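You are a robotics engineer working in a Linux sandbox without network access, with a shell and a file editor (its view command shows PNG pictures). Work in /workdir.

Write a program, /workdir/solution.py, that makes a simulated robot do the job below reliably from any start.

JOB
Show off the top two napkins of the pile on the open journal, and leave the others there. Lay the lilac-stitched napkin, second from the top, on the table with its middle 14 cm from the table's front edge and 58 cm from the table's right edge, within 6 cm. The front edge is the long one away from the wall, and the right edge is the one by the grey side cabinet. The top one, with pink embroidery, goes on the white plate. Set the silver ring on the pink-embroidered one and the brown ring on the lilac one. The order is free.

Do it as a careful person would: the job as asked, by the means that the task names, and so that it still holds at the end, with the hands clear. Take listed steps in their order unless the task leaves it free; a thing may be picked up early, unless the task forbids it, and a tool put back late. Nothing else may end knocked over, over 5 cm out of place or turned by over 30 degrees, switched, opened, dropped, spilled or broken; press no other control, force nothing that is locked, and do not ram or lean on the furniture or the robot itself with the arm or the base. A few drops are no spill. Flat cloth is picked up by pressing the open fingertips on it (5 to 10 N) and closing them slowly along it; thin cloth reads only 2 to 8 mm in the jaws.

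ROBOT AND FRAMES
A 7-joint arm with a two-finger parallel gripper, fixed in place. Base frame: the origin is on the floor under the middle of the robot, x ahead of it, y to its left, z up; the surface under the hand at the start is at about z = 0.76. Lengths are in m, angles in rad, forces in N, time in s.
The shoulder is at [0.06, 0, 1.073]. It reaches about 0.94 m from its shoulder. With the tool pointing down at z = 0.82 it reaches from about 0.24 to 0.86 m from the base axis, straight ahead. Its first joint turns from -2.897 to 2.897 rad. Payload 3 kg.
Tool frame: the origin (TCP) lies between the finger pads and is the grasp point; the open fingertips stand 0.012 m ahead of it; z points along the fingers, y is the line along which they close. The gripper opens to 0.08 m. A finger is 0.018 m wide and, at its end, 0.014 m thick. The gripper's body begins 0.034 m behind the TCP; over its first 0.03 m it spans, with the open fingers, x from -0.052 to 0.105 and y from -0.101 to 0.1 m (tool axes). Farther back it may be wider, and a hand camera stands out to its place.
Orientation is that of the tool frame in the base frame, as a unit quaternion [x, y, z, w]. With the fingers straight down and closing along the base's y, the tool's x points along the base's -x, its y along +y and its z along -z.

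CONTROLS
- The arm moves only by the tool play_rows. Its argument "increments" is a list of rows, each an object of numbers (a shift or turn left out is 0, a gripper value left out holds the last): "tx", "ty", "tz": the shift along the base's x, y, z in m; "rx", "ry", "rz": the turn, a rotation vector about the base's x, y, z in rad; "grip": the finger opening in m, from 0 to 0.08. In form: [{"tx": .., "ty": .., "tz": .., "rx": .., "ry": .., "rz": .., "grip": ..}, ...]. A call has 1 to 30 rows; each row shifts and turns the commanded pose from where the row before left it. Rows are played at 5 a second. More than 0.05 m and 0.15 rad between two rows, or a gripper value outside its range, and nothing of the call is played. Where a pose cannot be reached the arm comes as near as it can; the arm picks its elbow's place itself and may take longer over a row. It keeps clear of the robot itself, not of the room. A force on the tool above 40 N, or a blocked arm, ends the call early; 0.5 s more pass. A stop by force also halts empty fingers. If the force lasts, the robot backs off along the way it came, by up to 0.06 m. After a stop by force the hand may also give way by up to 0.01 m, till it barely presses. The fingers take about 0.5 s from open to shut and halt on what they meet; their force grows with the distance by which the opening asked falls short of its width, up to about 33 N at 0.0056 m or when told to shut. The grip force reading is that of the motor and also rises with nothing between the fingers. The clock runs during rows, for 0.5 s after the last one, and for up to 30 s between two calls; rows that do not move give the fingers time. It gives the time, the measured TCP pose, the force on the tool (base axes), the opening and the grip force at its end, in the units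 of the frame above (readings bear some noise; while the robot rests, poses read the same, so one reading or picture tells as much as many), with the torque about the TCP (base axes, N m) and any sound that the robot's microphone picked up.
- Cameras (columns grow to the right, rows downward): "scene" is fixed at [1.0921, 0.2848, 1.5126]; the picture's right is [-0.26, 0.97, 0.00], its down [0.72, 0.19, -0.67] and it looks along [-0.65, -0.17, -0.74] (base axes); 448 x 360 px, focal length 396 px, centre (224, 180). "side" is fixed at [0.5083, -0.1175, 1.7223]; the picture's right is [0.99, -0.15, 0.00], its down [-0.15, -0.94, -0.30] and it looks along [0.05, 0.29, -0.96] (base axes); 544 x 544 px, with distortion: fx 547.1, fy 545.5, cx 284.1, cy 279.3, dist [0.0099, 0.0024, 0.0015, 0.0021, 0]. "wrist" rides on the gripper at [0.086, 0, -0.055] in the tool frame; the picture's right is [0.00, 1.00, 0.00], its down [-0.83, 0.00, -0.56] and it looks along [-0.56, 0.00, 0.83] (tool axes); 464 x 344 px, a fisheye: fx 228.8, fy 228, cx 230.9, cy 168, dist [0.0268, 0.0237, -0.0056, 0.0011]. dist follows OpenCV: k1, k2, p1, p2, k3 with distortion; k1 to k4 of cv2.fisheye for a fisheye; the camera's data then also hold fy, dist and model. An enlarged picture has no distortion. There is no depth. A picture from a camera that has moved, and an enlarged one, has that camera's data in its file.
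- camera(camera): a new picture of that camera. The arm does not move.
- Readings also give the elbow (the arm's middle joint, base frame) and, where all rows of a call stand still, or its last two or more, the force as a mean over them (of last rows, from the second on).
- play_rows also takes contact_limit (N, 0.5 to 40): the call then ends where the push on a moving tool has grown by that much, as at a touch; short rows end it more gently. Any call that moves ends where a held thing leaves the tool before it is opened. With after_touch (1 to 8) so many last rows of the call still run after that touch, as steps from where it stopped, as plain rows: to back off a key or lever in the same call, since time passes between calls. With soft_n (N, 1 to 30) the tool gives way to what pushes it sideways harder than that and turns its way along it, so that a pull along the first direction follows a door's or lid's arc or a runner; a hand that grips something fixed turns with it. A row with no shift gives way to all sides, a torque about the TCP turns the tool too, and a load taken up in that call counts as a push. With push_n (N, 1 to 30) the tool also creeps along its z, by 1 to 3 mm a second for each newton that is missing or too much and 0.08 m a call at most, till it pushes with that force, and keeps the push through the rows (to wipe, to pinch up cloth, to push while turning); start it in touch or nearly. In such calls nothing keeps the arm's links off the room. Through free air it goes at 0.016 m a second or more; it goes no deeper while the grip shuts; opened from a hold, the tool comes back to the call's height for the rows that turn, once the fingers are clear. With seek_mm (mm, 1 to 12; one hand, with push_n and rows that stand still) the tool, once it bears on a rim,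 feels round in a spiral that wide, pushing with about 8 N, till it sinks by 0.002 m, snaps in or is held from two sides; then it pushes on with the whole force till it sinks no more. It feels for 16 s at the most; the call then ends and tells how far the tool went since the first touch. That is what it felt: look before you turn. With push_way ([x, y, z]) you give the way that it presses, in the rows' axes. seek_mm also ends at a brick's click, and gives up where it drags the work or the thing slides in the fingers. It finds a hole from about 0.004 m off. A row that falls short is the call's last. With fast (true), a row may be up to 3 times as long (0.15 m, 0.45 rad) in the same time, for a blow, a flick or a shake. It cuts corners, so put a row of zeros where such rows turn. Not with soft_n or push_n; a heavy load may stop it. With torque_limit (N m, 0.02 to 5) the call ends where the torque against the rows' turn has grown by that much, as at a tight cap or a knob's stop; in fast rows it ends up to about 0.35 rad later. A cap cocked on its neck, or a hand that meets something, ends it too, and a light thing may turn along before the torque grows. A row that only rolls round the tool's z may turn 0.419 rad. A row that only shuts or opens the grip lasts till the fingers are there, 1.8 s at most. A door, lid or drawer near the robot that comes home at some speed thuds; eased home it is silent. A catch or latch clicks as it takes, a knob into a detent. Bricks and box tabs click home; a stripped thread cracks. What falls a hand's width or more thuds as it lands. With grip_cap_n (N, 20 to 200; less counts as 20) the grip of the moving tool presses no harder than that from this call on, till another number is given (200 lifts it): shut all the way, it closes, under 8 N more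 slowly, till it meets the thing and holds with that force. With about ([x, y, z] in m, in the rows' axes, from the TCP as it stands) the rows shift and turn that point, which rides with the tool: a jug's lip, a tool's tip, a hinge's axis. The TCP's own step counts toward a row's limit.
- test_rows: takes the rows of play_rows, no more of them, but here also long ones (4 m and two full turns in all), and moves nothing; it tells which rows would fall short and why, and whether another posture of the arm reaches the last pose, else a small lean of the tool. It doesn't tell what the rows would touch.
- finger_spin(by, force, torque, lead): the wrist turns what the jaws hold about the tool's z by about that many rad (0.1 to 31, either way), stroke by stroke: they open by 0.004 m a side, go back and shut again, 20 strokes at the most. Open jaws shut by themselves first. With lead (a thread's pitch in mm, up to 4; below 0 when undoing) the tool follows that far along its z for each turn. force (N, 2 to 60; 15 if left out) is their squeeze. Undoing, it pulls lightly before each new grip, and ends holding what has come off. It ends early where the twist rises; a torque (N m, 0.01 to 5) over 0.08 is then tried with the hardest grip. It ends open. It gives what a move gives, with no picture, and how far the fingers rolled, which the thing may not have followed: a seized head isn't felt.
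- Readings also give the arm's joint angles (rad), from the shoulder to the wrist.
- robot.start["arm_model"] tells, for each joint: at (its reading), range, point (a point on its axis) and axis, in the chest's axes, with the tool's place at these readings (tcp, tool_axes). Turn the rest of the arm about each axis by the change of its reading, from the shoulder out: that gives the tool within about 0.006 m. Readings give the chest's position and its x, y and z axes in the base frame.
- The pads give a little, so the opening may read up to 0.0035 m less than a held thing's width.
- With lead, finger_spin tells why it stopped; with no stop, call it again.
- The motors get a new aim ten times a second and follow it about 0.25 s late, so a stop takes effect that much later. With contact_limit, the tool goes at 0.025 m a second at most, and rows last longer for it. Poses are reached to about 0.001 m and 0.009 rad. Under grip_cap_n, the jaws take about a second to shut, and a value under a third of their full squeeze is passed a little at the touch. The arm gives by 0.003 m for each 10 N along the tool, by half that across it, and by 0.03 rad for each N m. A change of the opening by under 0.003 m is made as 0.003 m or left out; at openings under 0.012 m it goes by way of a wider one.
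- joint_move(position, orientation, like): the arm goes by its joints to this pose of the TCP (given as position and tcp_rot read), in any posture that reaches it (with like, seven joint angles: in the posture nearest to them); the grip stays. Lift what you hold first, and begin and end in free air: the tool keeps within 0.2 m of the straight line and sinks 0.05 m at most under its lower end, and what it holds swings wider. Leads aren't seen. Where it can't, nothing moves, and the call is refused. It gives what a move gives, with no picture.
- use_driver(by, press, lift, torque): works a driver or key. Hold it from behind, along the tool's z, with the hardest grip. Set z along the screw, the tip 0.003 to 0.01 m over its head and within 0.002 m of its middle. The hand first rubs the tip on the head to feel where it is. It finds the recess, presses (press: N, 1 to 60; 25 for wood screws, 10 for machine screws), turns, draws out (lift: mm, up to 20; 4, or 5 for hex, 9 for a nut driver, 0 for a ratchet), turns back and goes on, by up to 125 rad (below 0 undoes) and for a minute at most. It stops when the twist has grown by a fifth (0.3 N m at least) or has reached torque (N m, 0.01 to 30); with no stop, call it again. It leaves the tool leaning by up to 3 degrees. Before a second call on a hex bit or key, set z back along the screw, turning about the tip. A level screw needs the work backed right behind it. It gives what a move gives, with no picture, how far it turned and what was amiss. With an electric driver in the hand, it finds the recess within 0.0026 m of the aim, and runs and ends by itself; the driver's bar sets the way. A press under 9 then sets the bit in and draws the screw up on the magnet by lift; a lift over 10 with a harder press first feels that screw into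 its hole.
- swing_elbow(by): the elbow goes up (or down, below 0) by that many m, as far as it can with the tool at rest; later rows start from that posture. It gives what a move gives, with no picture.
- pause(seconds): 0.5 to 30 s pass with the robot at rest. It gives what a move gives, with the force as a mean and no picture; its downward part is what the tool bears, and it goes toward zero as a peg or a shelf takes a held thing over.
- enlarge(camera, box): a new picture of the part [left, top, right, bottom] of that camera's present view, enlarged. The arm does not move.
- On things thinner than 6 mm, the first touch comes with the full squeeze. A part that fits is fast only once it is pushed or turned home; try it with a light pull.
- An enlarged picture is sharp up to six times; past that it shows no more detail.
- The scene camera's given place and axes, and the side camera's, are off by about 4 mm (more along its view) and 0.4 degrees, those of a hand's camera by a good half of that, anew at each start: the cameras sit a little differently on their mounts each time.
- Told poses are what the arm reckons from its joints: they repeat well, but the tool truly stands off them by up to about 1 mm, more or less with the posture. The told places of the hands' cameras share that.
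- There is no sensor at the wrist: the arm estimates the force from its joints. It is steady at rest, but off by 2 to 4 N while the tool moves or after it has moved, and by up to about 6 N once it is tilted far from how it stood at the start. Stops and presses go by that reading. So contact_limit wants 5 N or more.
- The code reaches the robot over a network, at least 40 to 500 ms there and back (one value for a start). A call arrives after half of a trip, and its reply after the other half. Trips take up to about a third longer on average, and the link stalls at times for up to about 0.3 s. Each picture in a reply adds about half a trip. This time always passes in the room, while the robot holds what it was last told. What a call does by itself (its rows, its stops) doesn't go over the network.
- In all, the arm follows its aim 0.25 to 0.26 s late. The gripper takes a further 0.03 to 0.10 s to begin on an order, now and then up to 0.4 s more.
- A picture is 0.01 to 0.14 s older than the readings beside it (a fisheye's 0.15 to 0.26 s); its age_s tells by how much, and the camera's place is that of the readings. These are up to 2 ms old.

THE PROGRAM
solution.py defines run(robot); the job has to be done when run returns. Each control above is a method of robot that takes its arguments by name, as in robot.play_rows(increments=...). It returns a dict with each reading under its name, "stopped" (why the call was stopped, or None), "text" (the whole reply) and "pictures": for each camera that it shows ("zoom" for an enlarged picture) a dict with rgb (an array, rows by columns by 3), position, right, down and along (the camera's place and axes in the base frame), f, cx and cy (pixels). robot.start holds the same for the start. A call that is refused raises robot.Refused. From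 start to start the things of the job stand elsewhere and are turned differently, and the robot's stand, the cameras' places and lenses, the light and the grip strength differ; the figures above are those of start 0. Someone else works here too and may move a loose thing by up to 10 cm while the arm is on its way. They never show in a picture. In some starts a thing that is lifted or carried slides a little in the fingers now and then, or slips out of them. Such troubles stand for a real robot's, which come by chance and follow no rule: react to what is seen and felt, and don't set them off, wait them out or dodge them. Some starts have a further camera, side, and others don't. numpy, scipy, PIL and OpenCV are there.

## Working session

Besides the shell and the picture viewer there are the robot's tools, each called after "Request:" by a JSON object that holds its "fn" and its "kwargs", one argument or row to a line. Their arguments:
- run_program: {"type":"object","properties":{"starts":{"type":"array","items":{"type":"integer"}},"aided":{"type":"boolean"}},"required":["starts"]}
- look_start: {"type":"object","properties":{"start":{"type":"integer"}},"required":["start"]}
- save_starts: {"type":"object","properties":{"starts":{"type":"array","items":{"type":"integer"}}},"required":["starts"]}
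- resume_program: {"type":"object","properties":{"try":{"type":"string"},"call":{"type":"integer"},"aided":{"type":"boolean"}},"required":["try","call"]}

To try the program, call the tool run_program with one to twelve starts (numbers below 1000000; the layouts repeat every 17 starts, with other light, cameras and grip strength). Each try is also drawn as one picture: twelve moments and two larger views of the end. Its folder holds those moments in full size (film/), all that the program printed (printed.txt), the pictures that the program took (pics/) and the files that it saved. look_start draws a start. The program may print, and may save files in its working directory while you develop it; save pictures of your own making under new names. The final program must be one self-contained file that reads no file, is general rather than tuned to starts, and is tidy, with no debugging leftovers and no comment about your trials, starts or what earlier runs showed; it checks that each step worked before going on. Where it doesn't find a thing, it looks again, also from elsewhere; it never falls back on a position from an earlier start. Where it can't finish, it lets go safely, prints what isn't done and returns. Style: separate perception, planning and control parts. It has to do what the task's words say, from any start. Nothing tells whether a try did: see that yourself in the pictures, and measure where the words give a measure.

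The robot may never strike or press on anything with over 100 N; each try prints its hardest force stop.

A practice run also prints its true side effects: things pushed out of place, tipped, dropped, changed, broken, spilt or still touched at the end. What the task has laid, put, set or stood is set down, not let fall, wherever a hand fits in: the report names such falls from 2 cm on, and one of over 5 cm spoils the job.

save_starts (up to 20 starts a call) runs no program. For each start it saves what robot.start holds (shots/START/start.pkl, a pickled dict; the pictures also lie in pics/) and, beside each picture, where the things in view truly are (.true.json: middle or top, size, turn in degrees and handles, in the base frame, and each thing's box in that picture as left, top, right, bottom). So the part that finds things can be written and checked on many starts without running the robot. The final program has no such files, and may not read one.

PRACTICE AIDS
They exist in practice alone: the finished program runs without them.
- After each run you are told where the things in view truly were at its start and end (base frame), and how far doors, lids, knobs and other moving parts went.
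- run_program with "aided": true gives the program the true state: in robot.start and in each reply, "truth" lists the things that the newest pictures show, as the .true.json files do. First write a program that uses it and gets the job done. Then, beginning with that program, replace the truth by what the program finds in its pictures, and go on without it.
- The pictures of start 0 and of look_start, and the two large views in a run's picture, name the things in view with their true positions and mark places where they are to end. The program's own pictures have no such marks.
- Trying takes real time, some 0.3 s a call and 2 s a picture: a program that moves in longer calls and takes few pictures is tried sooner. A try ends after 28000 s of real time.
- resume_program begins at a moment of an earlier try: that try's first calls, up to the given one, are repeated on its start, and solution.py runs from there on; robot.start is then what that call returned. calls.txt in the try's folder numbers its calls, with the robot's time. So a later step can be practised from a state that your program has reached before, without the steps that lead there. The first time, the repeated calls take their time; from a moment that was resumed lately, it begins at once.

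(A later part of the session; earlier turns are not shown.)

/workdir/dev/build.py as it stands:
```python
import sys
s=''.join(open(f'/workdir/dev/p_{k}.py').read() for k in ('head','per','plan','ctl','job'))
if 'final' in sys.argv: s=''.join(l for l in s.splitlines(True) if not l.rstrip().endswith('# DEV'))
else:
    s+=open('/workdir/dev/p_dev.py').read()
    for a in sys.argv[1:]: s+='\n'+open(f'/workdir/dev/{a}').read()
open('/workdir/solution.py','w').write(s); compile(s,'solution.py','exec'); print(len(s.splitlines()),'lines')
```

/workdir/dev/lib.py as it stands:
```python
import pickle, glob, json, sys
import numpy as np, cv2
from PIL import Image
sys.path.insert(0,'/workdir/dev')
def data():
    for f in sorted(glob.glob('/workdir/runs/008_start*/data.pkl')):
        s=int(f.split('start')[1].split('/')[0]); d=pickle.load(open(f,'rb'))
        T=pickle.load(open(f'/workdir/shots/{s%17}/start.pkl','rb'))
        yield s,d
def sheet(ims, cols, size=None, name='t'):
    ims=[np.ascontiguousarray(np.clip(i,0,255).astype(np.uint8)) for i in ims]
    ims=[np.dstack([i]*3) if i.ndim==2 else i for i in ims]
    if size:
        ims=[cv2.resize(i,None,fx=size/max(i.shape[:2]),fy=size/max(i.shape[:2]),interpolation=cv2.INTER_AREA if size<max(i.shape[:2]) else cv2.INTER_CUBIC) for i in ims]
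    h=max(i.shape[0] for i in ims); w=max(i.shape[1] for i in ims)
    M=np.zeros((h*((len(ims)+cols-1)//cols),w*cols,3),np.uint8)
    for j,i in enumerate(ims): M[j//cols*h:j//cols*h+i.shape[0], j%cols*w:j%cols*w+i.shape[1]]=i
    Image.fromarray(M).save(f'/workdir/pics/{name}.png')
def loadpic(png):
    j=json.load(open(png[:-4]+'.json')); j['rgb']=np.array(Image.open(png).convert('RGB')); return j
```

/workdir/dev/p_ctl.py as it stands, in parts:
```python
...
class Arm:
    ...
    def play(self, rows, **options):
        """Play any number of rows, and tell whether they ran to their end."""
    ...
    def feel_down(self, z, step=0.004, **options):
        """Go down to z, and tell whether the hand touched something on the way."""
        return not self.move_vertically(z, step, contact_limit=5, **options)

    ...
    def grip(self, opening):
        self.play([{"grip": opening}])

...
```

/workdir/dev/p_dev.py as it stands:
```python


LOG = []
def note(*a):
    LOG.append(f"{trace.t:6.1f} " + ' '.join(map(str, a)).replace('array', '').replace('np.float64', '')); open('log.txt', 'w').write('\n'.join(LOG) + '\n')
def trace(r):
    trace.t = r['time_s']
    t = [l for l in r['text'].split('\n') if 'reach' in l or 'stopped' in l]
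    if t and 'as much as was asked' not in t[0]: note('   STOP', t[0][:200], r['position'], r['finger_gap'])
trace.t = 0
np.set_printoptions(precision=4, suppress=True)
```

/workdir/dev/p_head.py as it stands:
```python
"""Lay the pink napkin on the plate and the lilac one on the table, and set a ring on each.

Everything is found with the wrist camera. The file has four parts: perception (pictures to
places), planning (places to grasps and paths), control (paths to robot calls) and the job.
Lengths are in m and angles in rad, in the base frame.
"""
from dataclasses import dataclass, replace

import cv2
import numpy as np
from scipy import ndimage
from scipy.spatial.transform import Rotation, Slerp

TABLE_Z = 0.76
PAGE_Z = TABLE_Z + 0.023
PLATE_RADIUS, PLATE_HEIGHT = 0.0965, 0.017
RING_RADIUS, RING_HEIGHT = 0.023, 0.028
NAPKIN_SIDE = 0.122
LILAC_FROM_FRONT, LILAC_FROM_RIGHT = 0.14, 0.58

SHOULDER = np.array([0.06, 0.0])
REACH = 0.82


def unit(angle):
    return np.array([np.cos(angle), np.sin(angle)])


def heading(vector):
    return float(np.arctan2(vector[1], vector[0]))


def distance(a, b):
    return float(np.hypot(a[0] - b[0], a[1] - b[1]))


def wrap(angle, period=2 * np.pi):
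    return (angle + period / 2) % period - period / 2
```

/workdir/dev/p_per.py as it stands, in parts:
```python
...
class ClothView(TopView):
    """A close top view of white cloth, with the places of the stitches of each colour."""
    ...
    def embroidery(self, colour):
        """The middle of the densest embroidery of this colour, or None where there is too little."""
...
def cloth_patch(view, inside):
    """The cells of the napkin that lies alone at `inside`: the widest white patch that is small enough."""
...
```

```bash
cd /workdir; for s in 0 1 11 110; do echo == $s; cut -c1-190 runs/009_start$s/log.txt; done
```

```text
== 0
  12.6 stock Table(corner=([ 0.36, -0.2 ]), turn=(0.0)) [ 0.492 -0.033] {'silver': ([0.498, 0.202]), 'brown': ([0.4  , 0.208])}
  18.8 square 0.94 [0.   0.11 0.62 0.15]
  18.8 napkin pink [0.832 0.08 ] Napkin(middle=([0.8112, 0.1   ]), piled=True, corner=([0.7249, 0.0992]))
  23.1 corner 0.92
  27.1 corner 0.92
  27.1 mount [ 0.2 -0.6]
  29.3 corner 0.89
  29.3 corner at [0.7211 0.0998] hover [-2.  0.]
  44.1 pinched [0.7403 0.1002 0.7954] 0.0033 33.1
  47.5 up 0.0033
  50.6 plate again (0.6906846761703491, ([ 0.49 , -0.035])) [ 0.492 -0.033]
  81.9 napkin pink [ 0.497 -0.036] Napkin(middle=([ 0.5105, -0.0289]), piled=False, corner=None)
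  86.5 ring silver [(0.98, ([0.501, 0.205]))]
  89.6 ring silver [(0.99, ([0.499, 0.204]))]
  93.6 ring gap 0.0449 32.9
 100.5 ring down [ 0.5115 -0.0277  0.7866] 0.0449 [2.3, 1.2, 0.8]
 112.0 ring silver []
 112.0 ring brown []
 115.8 square 0.85 [0.25 0.61 0.15 0.  ]
 115.8 napkin lilac [0.811 0.1  ] Napkin(middle=([0.836 , 0.1208]), piled=True, corner=([0.7499, 0.1253]))
 118.3 corner 0.96
 120.5 corner 0.95
 120.5 corner at [0.7499 0.1257] hover [-1.2  0.8]
 134.6 pinched [0.7691 0.1251 0.7956] 0.0043 11.2
 138.3 up 0.0043
 155.3 napkin lilac [0.504 0.385] Napkin(middle=([0.4971, 0.3759]), piled=False, corner=None)
 157.9 ring brown [(0.99, ([0.4  , 0.207]))]
 161.1 ring brown [(0.99, ([0.399, 0.207]))]
 165.3 ring gap 0.0442 33.5
 172.0 ring down [0.4983 0.3768 0.7811] 0.0442 [0.3, 2.2, 0.5]
== 1
  14.7 stock Table(corner=([ 0.2613, -0.1482]), turn=(0.008726646259971648)) [0.393 0.03 ] {'silver': ([0.346, 0.552]), 'brown': ([0.308, 0.346])}
  22.6 square 0.97 [0.04 0.11 0.61 0.16]
  22.6 napkin pink [0.748 0.16 ] Napkin(middle=([0.7112, 0.152 ]), piled=True, corner=([0.6249, 0.1505]))
  26.8 corner 0.93
  31.0 corner 0.93
  31.0 mount [ 1.4 -1. ]
  33.4 corner 0.91
  33.4 corner at [0.6199 0.1491] hover [-0.8 -0.8]
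  43.6 pinched [0.6395 0.1493 0.7957] 0.0035 22.3
  47.0 up 0.0032
  50.6 plate again (0.7046172618865967, ([0.396, 0.028])) [0.393 0.03 ]
  64.3 napkin pink [0.397 0.035] Napkin(middle=([0.4045, 0.0322]), piled=False, corner=None)
  71.1 ring silver [(0.98, ([0.348, 0.546]))]
  74.5 ring silver [(0.99, ([0.349, 0.545]))]
  78.6 ring gap 0.0455 21.8
  87.7 ring down [0.4047 0.033  0.7867] 0.0455 [-2.3, -1.8, 1.9]
 111.7 ring silver []
 111.7 ring brown [(0.98, ([0.31 , 0.345]))]
 114.1 ring brown [(0.99, ([0.31 , 0.345]))]
 117.4 ring brown [(0.99, ([0.316, 0.284]))]
 121.6 ring brown [(0.99, ([0.316, 0.282]))]
 125.8 ring gap 0.0452 21.7
 130.6 ring down [0.3383 0.2723 0.7788] 0.0452 [-0.8, 0.3, 0.1]
 136.9 ring silver []
 136.9 ring brown []
 140.8 square 0.86 [0.23 0.62 0.17 0.  ]
 140.8 napkin lilac [0.711 0.152] Napkin(middle=([0.7336, 0.1712]), piled=True, corner=([0.6475, 0.1765]))
 143.6 corner 0.96
 146.2 corner 0.96
 146.2 corner at [0.6479 0.1765] hover [-0.4 -0.4]
 160.5 pinched [0.6675 0.1755 0.7954] 0.0043 4.3
 163.9 up 0.0043
 179.8 napkin lilac [0.402 0.438] Napkin(middle=([0.3878, 0.4307]), piled=False, corner=None)
 182.6 ring brown [(0.98, ([0.338, 0.272]))]
 185.8 ring brown [(0.99, ([0.338, 0.27 ]))]
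 190.2 ring gap 0.0452 21.9
 193.0    STOP stopped in row 6: the held thing left the tool; the commanded pose is now the measured one [0.3809, 0.4073, 0.8115] 0.0
 193.0 ring down [0.3809 0.4073 0.8115] 0.0 [-2.7, -0.9, -0.7]
 199.8 ring brown [(0.98, ([0.361, 0.349]))]
 203.2 ring brown []
 208.7 ring brown [(0.99, ([0.361, 0.349]))]
 212.2 ring brown []
 217.7 ring brown [(0.99, ([0.361, 0.349]))]
 221.3 ring brown []
 226.6 ring brown [(0.99, ([0.361, 0.349]))]
 230.0 ring brown []
 235.4 ring brown [(0.99, ([0.361, 0.349]))]
 238.8 ring brown []
== 11
  15.0 stock Table(corner=([ 0.26, -0.15]), turn=(0.0)) [0.348 0.012] {'silver': ([0.49 , 0.276]), 'brown': ([0.296, 0.348])}
  22.1 square 0.96 [0.06 0.11 0.63 0.16]
  22.1 napkin pink [0.748 0.16 ] Napkin(middle=([0.7112, 0.1504]), piled=True, corner=([0.6249, 0.1489]))
  27.4 corner 0.92
  32.5 corner 0.91
  32.5 mount [-0.   0.8]
  35.8 corner 0.9
  35.8 corner at [0.6209 0.1501] hover [-1.6  0. ]
  41.0    STOP stopped in row 6: the force on the tool passed its limit at 40 N (the readings are from after the stop); the commanded pose is now the measured one [0.6393, 0.1501, 0.7955] 0.
  46.8 pinched [0.6396 0.1503 0.7961] 0.0034 12.6
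  50.5 up 0.0034
  56.5 plate again (0.6356140375137329, ([0.35 , 0.014])) [0.348 0.012]
  92.9 napkin pink [0.347 0.02 ] Napkin(middle=([0.3711, 0.0242]), piled=False, corner=None)
  99.8 ring silver [(0.99, ([0.491, 0.277]))]
 103.8 ring silver [(1.0, ([0.491, 0.277]))]
 108.7 ring gap 0.0448 33.9
 116.7 ring down [0.3717 0.0247 0.7862] 0.0448 [0.3, 0.1, 2.6]
 129.5 ring silver []
 129.5 ring brown [(0.77, ([0.296, 0.35 ]))]
 132.6 ring brown [(0.99, ([0.296, 0.348]))]
 136.6 ring brown [(0.99, ([0.296, 0.348]))]
 141.6 ring gap 0.0452 33.7
 144.4    STOP stopped in row 3: the held thing left the tool; the commanded pose is now the measured one [0.34, 0.2696, 0.804] 0.0
 144.4 ring down [0.34   0.2696 0.804 ] 0.0 [-0.1, -0.5, 0.9]
 153.2 ring silver []
 153.2 ring brown []
 157.7 square 0.85 [0.24 0.62 0.17 0.01]
 157.7 napkin lilac [0.711 0.15 ] Napkin(middle=([0.7352, 0.1712]), piled=True, corner=([0.6491, 0.1765]))
 161.4 corner 0.96
 164.8 corner 0.96
 164.8 corner at [0.6499 0.1765] hover [-1.2  0.4]
 185.6 pinched [0.6683 0.1755 0.7955] 0.0036 33.9
 189.5 up 0.0036
 221.7 napkin lilac [0.404 0.435] Napkin(middle=([0.3926, 0.427 ]), piled=False, corner=None)
 225.4 ring brown [(0.99, ([0.336, 0.279]))]
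 229.5 ring brown [(0.99, ([0.32 , 0.225]))]
 234.8 ring brown [(0.99, ([0.32 , 0.223]))]
 239.6 ring gap 0.0443 34.0
 243.4 ring down [0.3928 0.4278 0.8108] 0.0355 [-0.6, -1.2, 2.1]
 250.3 ring brown []
 253.3 ring brown []
 257.7 ring brown []
 276.0 stock Table(corner=([ 0.26, -0.15]), turn=(0.0)) [0.348 0.012] {'silver': ([0.3717, 0.0247]), 'brown': ([0.3928, 0.4278])}
 283.2 ring brown []
 286.1 ring brown []
 290.7 ring brown []
== 110
  15.2 stock Table(corner=([ 0.5373, -0.1025]), turn=(0.7853981633974483)) [0.543 0.054] {'silver': ([0.376, 0.308]), 'brown': ([0.246, 0.494])}
  24.5 square 0.84 [0.15 0.11 0.62 0.16]
  27.8 square 0.82 [0.   0.11 0.63 0.16]
  27.8 napkin pink [0.7   0.452] Napkin(middle=([0.6416, 0.4328]), piled=True, corner=([0.5822, 0.3702]))
  33.5 corner 0.92
  38.5 corner 0.92
  38.5 mount [-3.1 -1.5]
  41.7 corner 0.9
  41.7 corner at [0.5806 0.3682] hover [1.2 0.8]
  52.8 pinched [0.5937 0.3822 0.795 ] 0.0032 35.8
  56.6 up 0.0032
  60.8 plate again (0.7019009590148926, ([0.55, 0.05])) [0.543 0.054]
  79.4 napkin pink [0.556 0.05 ] Napkin(middle=([0.5712, 0.0493]), piled=False, corner=None)
  86.1 ring silver [(0.99, ([0.372, 0.311]))]
  90.2 ring silver [(0.98, ([0.375, 0.314]))]
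  95.1 ring gap 0.0448 35.6
 103.4 ring down [0.5714 0.0498 0.7869] 0.0448 [0.2, -0.1, -2.0]
 116.1 ring silver []
 116.1 ring brown [(0.98, ([0.253, 0.493]))]
 119.0 ring brown [(0.97, ([0.253, 0.493]))]
 123.2 ring brown [(0.95, ([0.253, 0.496]))]
 127.9 ring gap 0.0443 36.3
 134.0 ring down [0.1558 0.562  0.7792] 0.0443 [0.9, -0.1, -0.2]
 141.3 ring silver []
 141.3 ring brown [(0.87, ([0.155, 0.561]))]
 145.8 square 0.85 [0.   0.25 0.64 0.18]
 145.8 napkin lilac [0.642 0.433] Napkin(middle=([0.6488, 0.4664]), piled=True, corner=([0.5842, 0.4092]))
 149.3 corner 0.96
 152.6 corner 0.96
 152.6 corner at [0.5822 0.4072] hover [0.8 2. ]
 161.5 pinched [0.5976 0.4201 0.795 ] 0.0035 36.1
 165.3 up 0.0035
 212.0 napkin lilac [0.23  0.412] Napkin(middle=([0.2176, 0.4009]), piled=False, corner=None)
 215.6 ring brown [(0.98, ([0.157, 0.563]))]
 219.7 ring brown [(0.94, ([0.156, 0.565]))]
 224.6 ring gap 0.044 35.7
 231.6 ring down [0.2171 0.4017 0.7821] 0.044 [-1.5, 2.0, -1.7]
```

View /workdir/runs/009_start1/film.png

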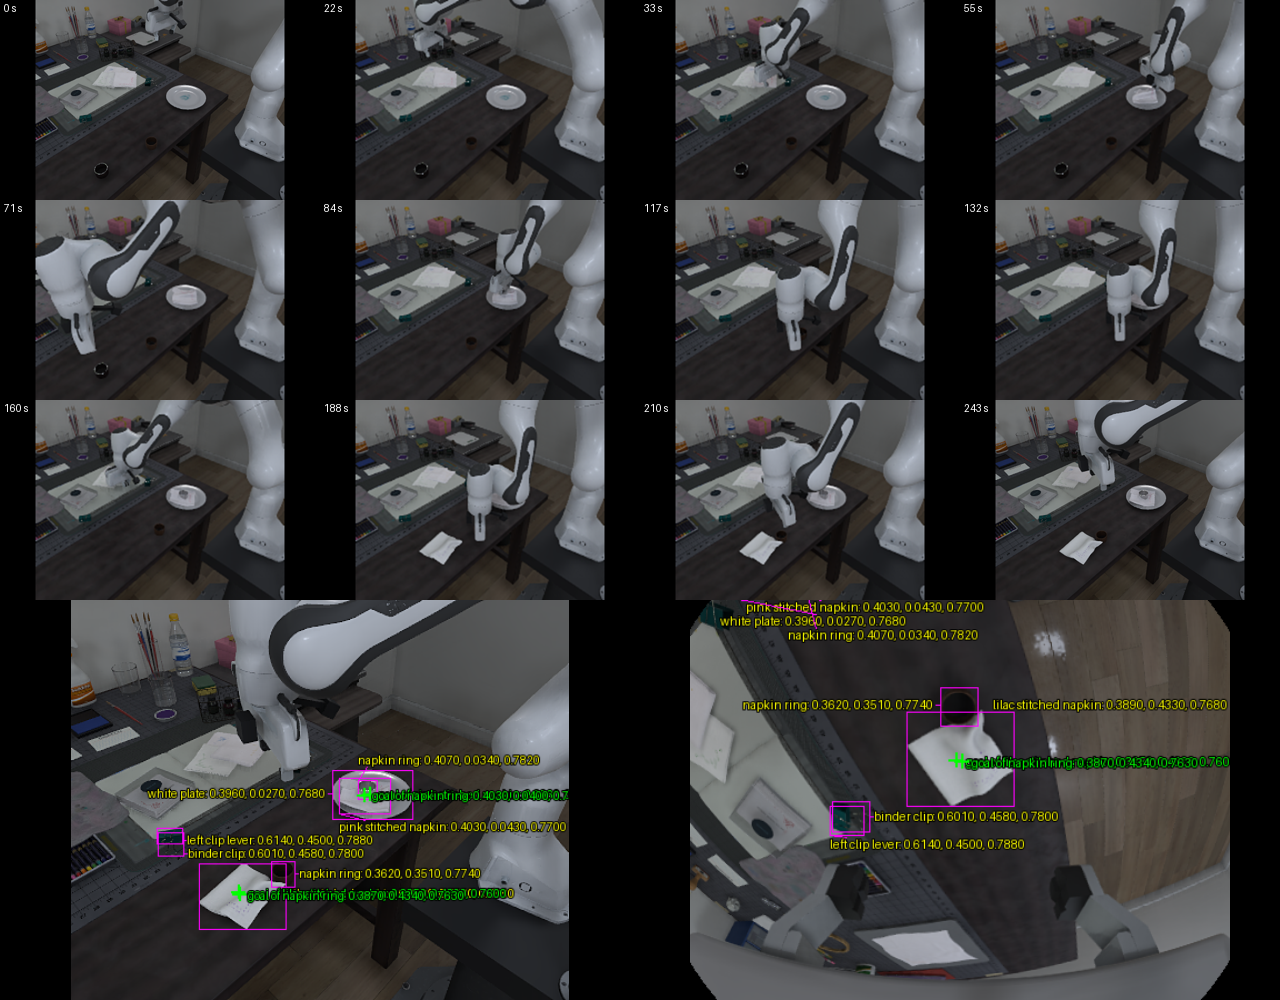

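```bash
cd /workdir; sed -n 22,62p runs/009_start11/calls.txt | tr '\n' ';'; echo; cat >> dev/lib.py <<'EOF'
def pic(run, n):
    p=loadpic(glob.glob(f'/workdir/runs/{run}/pics/{n:03d}_*.png')[0])
    for k in('position','right','down','along'): p[k]=np.array(p[k])
    return p
def pics(run, kind='*'):
    return [int(f.split('/')[-1][:3]) for f in sorted(glob.glob(f'/workdir/runs/{run}/pics/*_{kind}.png'))]
EOF
cd dev; python3 - <<'EOF'
from lib import *
for r in ('009_start0','009_start1','009_start11','009_start110'): print(r,pics(r,'zoom'),pics(r,'wrist')[-14:])
ims=[]
for r in ('009_start0','009_start1','009_start11','009_start110'):
    z=pics(r,'zoom'); k=4 if r.endswith('110') else 3
    ims+= [pic(r,z[k])['rgb'],pic(r,z[k+1])['rgb']]
ims+=[pic('009_start1',n)['rgb'] for n in pics('009_start1','wrist')[-2:]]
ims+=[pic('009_start11',n)['rgb'] for n in pics('009_start11','wrist')[-3:-1]]
sheet(ims,4,440)
EOF
```

```text
22 32.5 s play_rows;23 32.8 s camera;24 33.2 s enlarge;25 34.8 s play_rows;26 35.8 s play_rows;27 36.1 s camera;28 38.8 s play_rows;29 41.0 s play_rows;30 46.8 s play_rows;31 48.6 s play_rows;32 50.5 s play_rows;33 55.5 s play_rows;34 56.5 s play_rows;35 56.9 s camera;36 58.5 s play_rows;37 61.5 s play_rows;38 63.0 s play_rows;39 85.2 s play_rows;40 86.7 s play_rows;41 88.0 s play_rows;42 91.8 s play_rows;43 92.9 s play_rows;44 93.2 s camera;45 93.6 s enlarge;46 94.8 s play_rows;47 95.9 s play_rows;48 96.1 s camera;49 98.8 s play_rows;50 99.8 s play_rows;51 100.0 s camera;52 101.4 s play_rows;53 102.8 s play_rows;54 103.8 s play_rows;55 104.1 s camera;56 106.9 s play_rows;57 108.7 s play_rows;58 110.0 s play_rows;59 112.8 s play_rows;60 116.7 s play_rows;61 119.5 s play_rows;62 121.0 s play_rows;
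009_start0 [19, 24, 28, 54, 81, 89, 94, 116, 137, 142] [53, 58, 61, 66, 80, 85, 88, 93, 97, 115, 119, 124, 136, 141]
009_start1 [19, 24, 28, 54, 81, 116, 120, 143] [123, 142, 146, 150, 162, 166, 172, 177, 183, 188, 194, 198, 205, 209]
009_start11 [19, 24, 29, 56, 83, 111, 116, 138] [137, 141, 146, 151, 162, 165, 169, 172, 175, 179, 182, 185, 189, 192]
009_start110 [19, 24, 29, 34, 61, 88, 118, 122, 145, 166, 170] [73, 87, 92, 95, 100, 113, 117, 121, 126, 144, 148, 153, 165, 169]
```

View /workdir/pics/t.png

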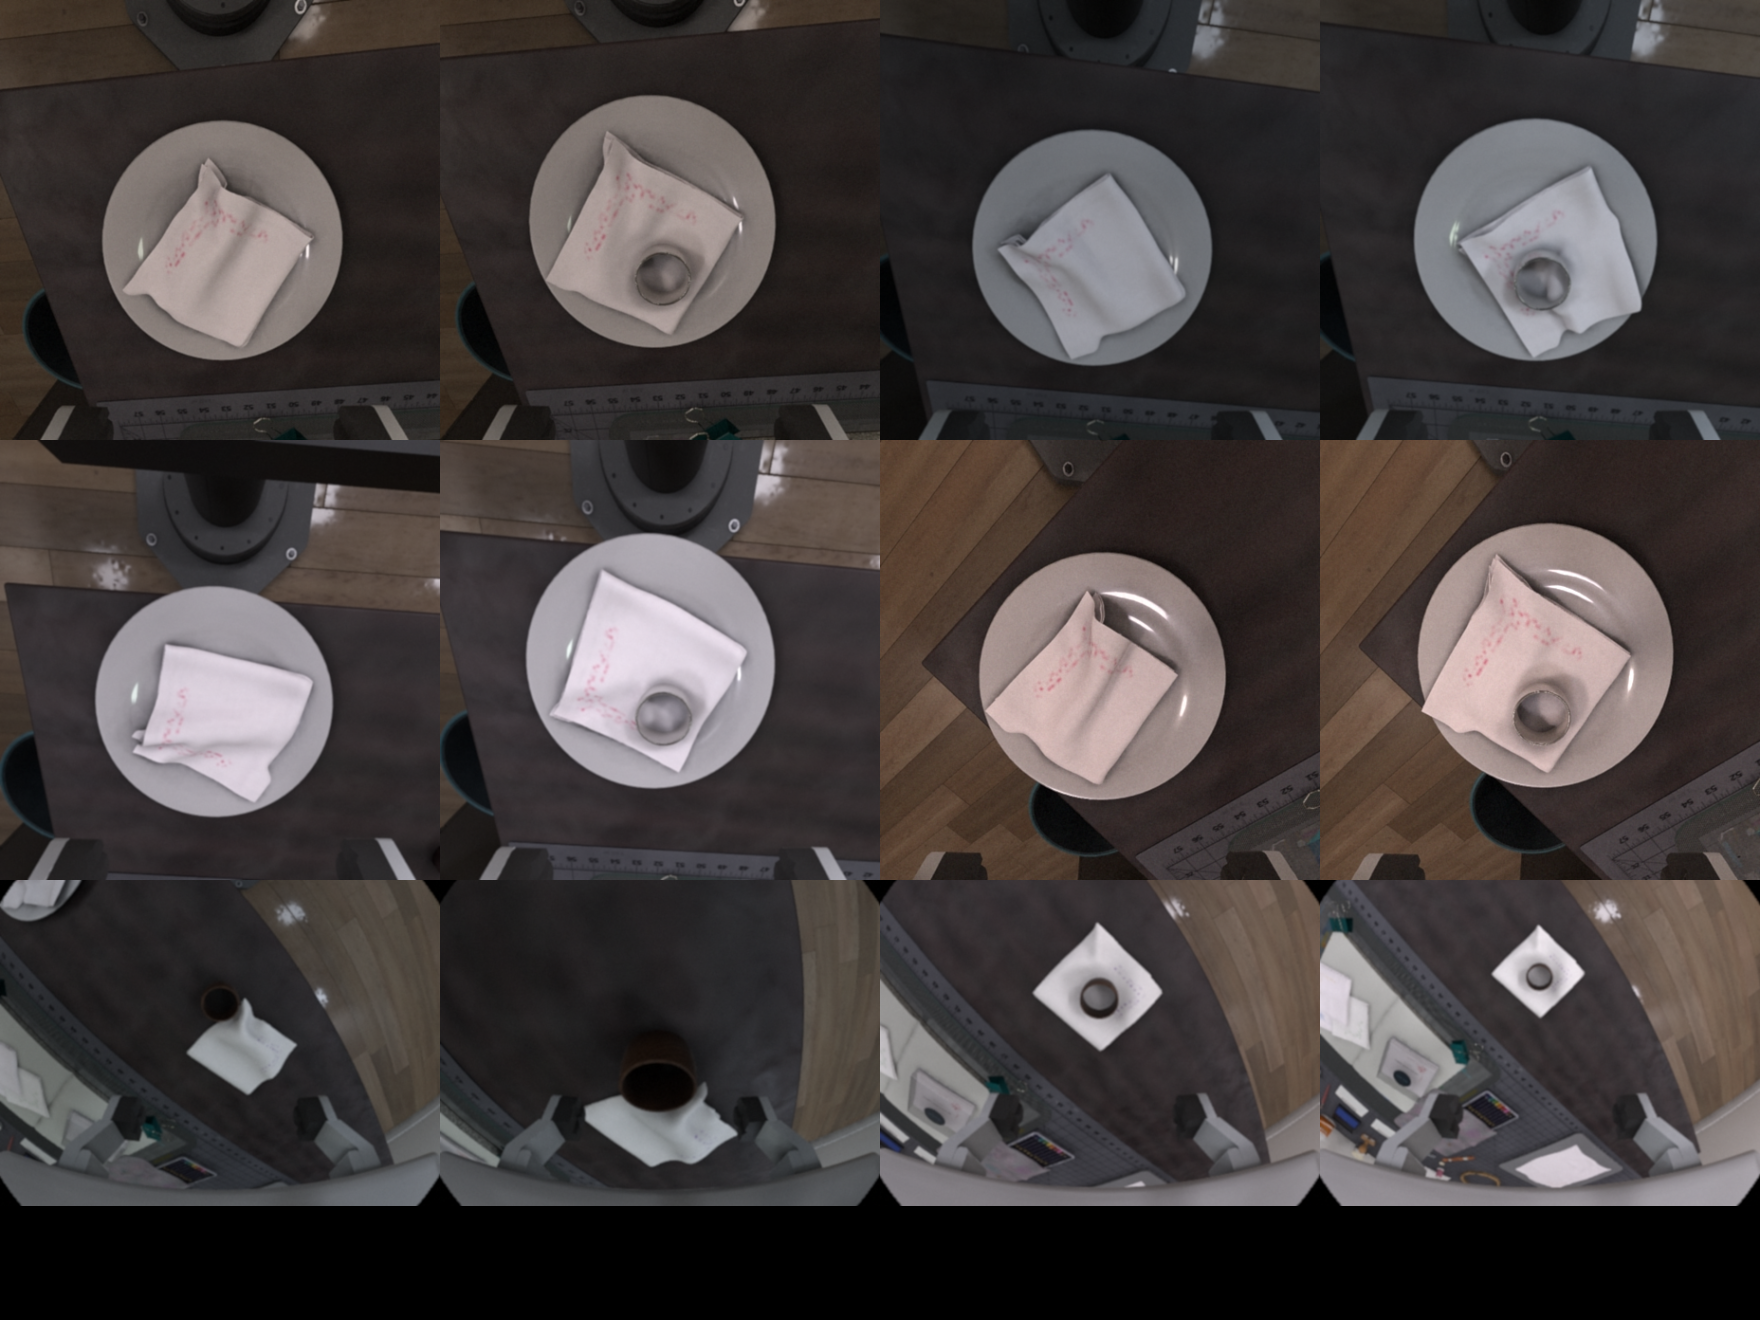

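```bash
cd /workdir/dev; cat > x1.py <<'EOF'
def run(robot):
    a = Arm(robot)
    sh = lambda tag: print(tag, a.reading['time_s'], a.reading['position'], a.reading['contact_force'], a.reading['finger_gap'], a.reading['finger_force'], (a.reading['stopped'] or '')[:50])
    a.reading = robot.play_rows(increments=[{}]); sh('start')
    a.feel_down(PAGE_Z, grip=0.06); sh('touch')
    a.play([{}] * 4, push_n=6); sh('push')
    for w in np.linspace(0.06, 0, 13)[1:]:
        a.play([{'grip': float(w)}], push_n=6); sh('close')
    a.grip(0.0); sh('shut')
    print(a.reading['text'][:600])
EOF
python3 build.py x1.py
cat > t4.py <<'EOF'
from lib import *
note=print
exec(open('p_head.py').read()+open('p_per.py').read())
ims=[]
for r,ns,c in (('009_start0',(54,81),(.489,-.034)),('009_start1',(54,81),(.396,.027)),('009_start11',(56,83),(.351,.013)),('009_start110',(61,88),(.547,.051))):
  for n in ns:
    v=ClothView(pic(r,n),np.array(c),0.77); e=v.embroidery('pink'); m=cloth_patch(v,e)
    im=np.clip(np.dstack([(v.light-v.white+0.6)*400]*3)*v.seen[...,None],0,255).astype(np.uint8).copy()
    cv2.drawContours(im,cv2.findContours(m.astype(np.uint8),cv2.RETR_EXTERNAL,cv2.CHAIN_APPROX_NONE)[0],-1,(255,0,0),1)
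    print(r,v.xy[m].mean(0).round(3),round(m.sum()*v.step**2/NAPKIN_SIDE**2,2)); ims.append(im[::-1,::-1])
sheet(ims,4)
EOF
python3 t4.py
```

```text
909 lines
009_start0 [ 0.511 -0.028] 1.39
009_start0 [ 0.495 -0.043] 0.91
009_start1 [0.406 0.033] 0.92
009_start1 [0.406 0.047] 0.95
009_start11 [0.36 0.03] 0.98
009_start11 [0.366 0.022] 1.41
009_start110 [0.568 0.051] 1.27
009_start110 [0.562 0.047] 1.29
```

Request:
{"fn": "resume_program", "kwargs": {
  "try": "009_start11",
  "call": 27
}}

```text
start 11: the program ran to its end; ended at 62 s after 16 calls; force stops 0; side effects: journal is still touched; napkin pink is still touched; picture: runs/010_start11/film.png
truly, at the start (base frame, m): pink stitched napkin middle [0.707, 0.151, 0.791], its own corners [[0.62, 0.151, 0.783], [0.623, 0.147, 0.785], [0.626, 0.149, 0.786], [0.624, 0.152, 0.786]], 27% lying open; white plate middle [0.351, 0.013, 0.768], turned 105.0 degrees; lilac stitched napkin middle [0.734, 0.173, 0.79], its own corners [[0.742, 0.259, 0.789], [0.737, 0.257, 0.79], [0.74, 0.254, 0.791], [0.742, 0.255, 0.791]], 27% lying open; table front strip top [0.395, 0.63, 0.76], turned -90.0 degrees; napkin ring middle [0.492, 0.278, 0.774], turned 54.0 degrees; napkin ring middle [0.296, 0.349, 0.774], turned -27.0 degrees; left clip lever middle [0.612, 0.448, 0.788], turned to -1.4 degrees (shut -29.0, open 20.0); binder clip middle [0.599, 0.456, 0.78], turned -123.0 degrees; napkin box lid middle [0.75, 0.393, 0.808], turned to -0.0 degrees (shut 0.0, open 150.0)
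truly, at the end (base frame, m): pink stitched napkin middle [0.702, 0.149, 0.793], its own corners [[0.626, 0.151, 0.789], [0.636, 0.15, 0.803], [0.637, 0.151, 0.803], [0.64, 0.151, 0.807]], 23% lying open; white plate middle [0.351, 0.013, 0.768], turned 105.0 degrees; lilac stitched napkin middle [0.735, 0.173, 0.79], its own corners [[0.742, 0.259, 0.789], [0.737, 0.257, 0.79], [0.74, 0.254, 0.791], [0.743, 0.255, 0.791]], 27% lying open; table front strip top [0.395, 0.63, 0.76], turned -90.0 degrees; napkin ring middle [0.492, 0.278, 0.774], turned 54.0 degrees; napkin ring middle [0.296, 0.349, 0.774], turned -27.0 degrees; right clip lever middle [0.615, 0.07, 0.788], turned to -0.7 degrees (shut -29.0, open 20.0); binder clip middle [0.603, 0.061, 0.78], turned -52.0 degrees; yellow stitched napkin middle [0.766, 0.132, 0.788], its own corners [[0.734, 0.051, 0.783], [0.739, 0.052, 0.785], [0.737, 0.056, 0.786], [0.735, 0.056, 0.786]], 27% lying open; art journal middle [0.77, 0.166, 0.775], turned -90.0 degrees; stained plastic board middle [0.777, 0.129, 0.767], turned -90.0 degrees; green stitched napkin middle [0.779, 0.21, 0.786], its own corners [[0.804, 0.293, 0.783], [0.799, 0.292, 0.785], [0.801, 0.288, 0.786], [0.804, 0.288, 0.786]], 27% lying open; blue stitched napkin middle [0.817, 0.144, 0.784], its own corners [[0.901, 0.119, 0.783], [0.899, 0.124, 0.785], [0.895, 0.122, 0.786], [0.896, 0.119, 0.786]], 27% lying open; glass work board middle [0.816, 0.251, 0.764], turned -90.0 degrees; journal cover middle [0.77, 0.375, 0.776], turned to 0.0 degrees (shut 180.0, open 0.0); napkin box lid middle [0.751, 0.394, 0.808], turned to -0.0 degrees (shut 0.0, open 150.0)
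truly, parts that move: left clip lever turns from -29 (shut) to 20 (open) degrees: -1.4 at the start, -1.4 to -1.4 on the way, -1.4 at the end; napkin box lid turns from 0 (shut) to 150 (open) degrees: -0 at the start, -0 to -0 on the way, -0 at the end; right clip lever turns from -29 (shut) to 20 (open) degrees: -1.3 at the start, -1.3 to -0.7 on the way, -0.7 at the end; journal cover turns from 180 (shut) to 0 (open) degrees: -0 at the start, -0 to -0 on the way, 0 at the end
start 37.3 [0.64, 0.1504, 0.8203] [0.6, 0.1, 1.3] 0.0799 0.0 
touch 39.8 [0.6398, 0.1503, 0.7956] [0.3, -0.7, 1.5] 0.0599 0.1 stopped in row 9: the force on the tool changed by
push 41.4 [0.6399, 0.1503, 0.7954] [-1.6, -1.3, 7.5] 0.0599 0.1 
close 42.7 [0.6403, 0.1502, 0.7954] [-2.1, -1.0, 7.6] 0.0547 0.1 
close 44.4 [0.6403, 0.1505, 0.7956] [1.0, -0.7, 6.0] 0.0502 0.1 
close 45.8 [0.6404, 0.1508, 0.7956] [1.9, -1.0, 6.6] 0.0445 0.0 
close 47.5 [0.6404, 0.1504, 0.7956] [1.0, -0.2, 7.5] 0.0394 0.1 
close 49.0 [0.6403, 0.1503, 0.7956] [1.0, -1.0, 5.4] 0.0349 0.2 
close 50.3 [0.6404, 0.1505, 0.7956] [1.5, -0.6, 5.1] 0.0295 0.2 
close 51.8 [0.6402, 0.1507, 0.7956] [1.2, -0.7, 5.9] 0.0245 0.2 
close 53.7 [0.64, 0.1506, 0.7956] [1.6, -0.7, 5.2] 0.0196 0.0 
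close 55.3 [0.64, 0.1511, 0.7956] [2.4, 0.8, 5.8] 0.0146 0.0 
close 57.0 [0.6397, 0.1505, 0.7955] [0.0, -1.3, 6.6] 0.0088 1.4 
close 58.8 [0.6398, 0.1506, 0.7955] [0.7, -1.3, 4.1] 0.0047 1.6 
close 60.4 [0.6399, 0.1505, 0.7955] [0.9, -0.5, 4.8] 0.0029 34.0 
shut 61.4 [0.6399, 0.1505, 0.7955] [0.8, -0.4, 4.7] 0.0029 33.7 
time_s: 61.4
position: [0.6399, 0.1505, 0.7955]
tcp_rot: [-0.007, 1.0, -0.001, 0.002]
contact_force: [0.8, -0.4, 4.7]
mean force: [0.85, -0.46, 4.75]
torque: [0.12, 0.41, -0.09]
finger_gap: 0.0029
finger_force: 33.7
joint angles: [0.667, 0.639, -0.403, 2.004, 0.435, 0.579, -0.049]
elbow: [0.2759, 0.1288, 1.2811]
joints allow a turn about the tool's z of: [2.443, -4.538]
chest position: [-0.0001, 0.0, 1.0729]
chest axes: [[1.0, 0.0, 0.0001], [0.0, 1.0, 0.0], [-0.0001, 0.0, 1.0]]
```

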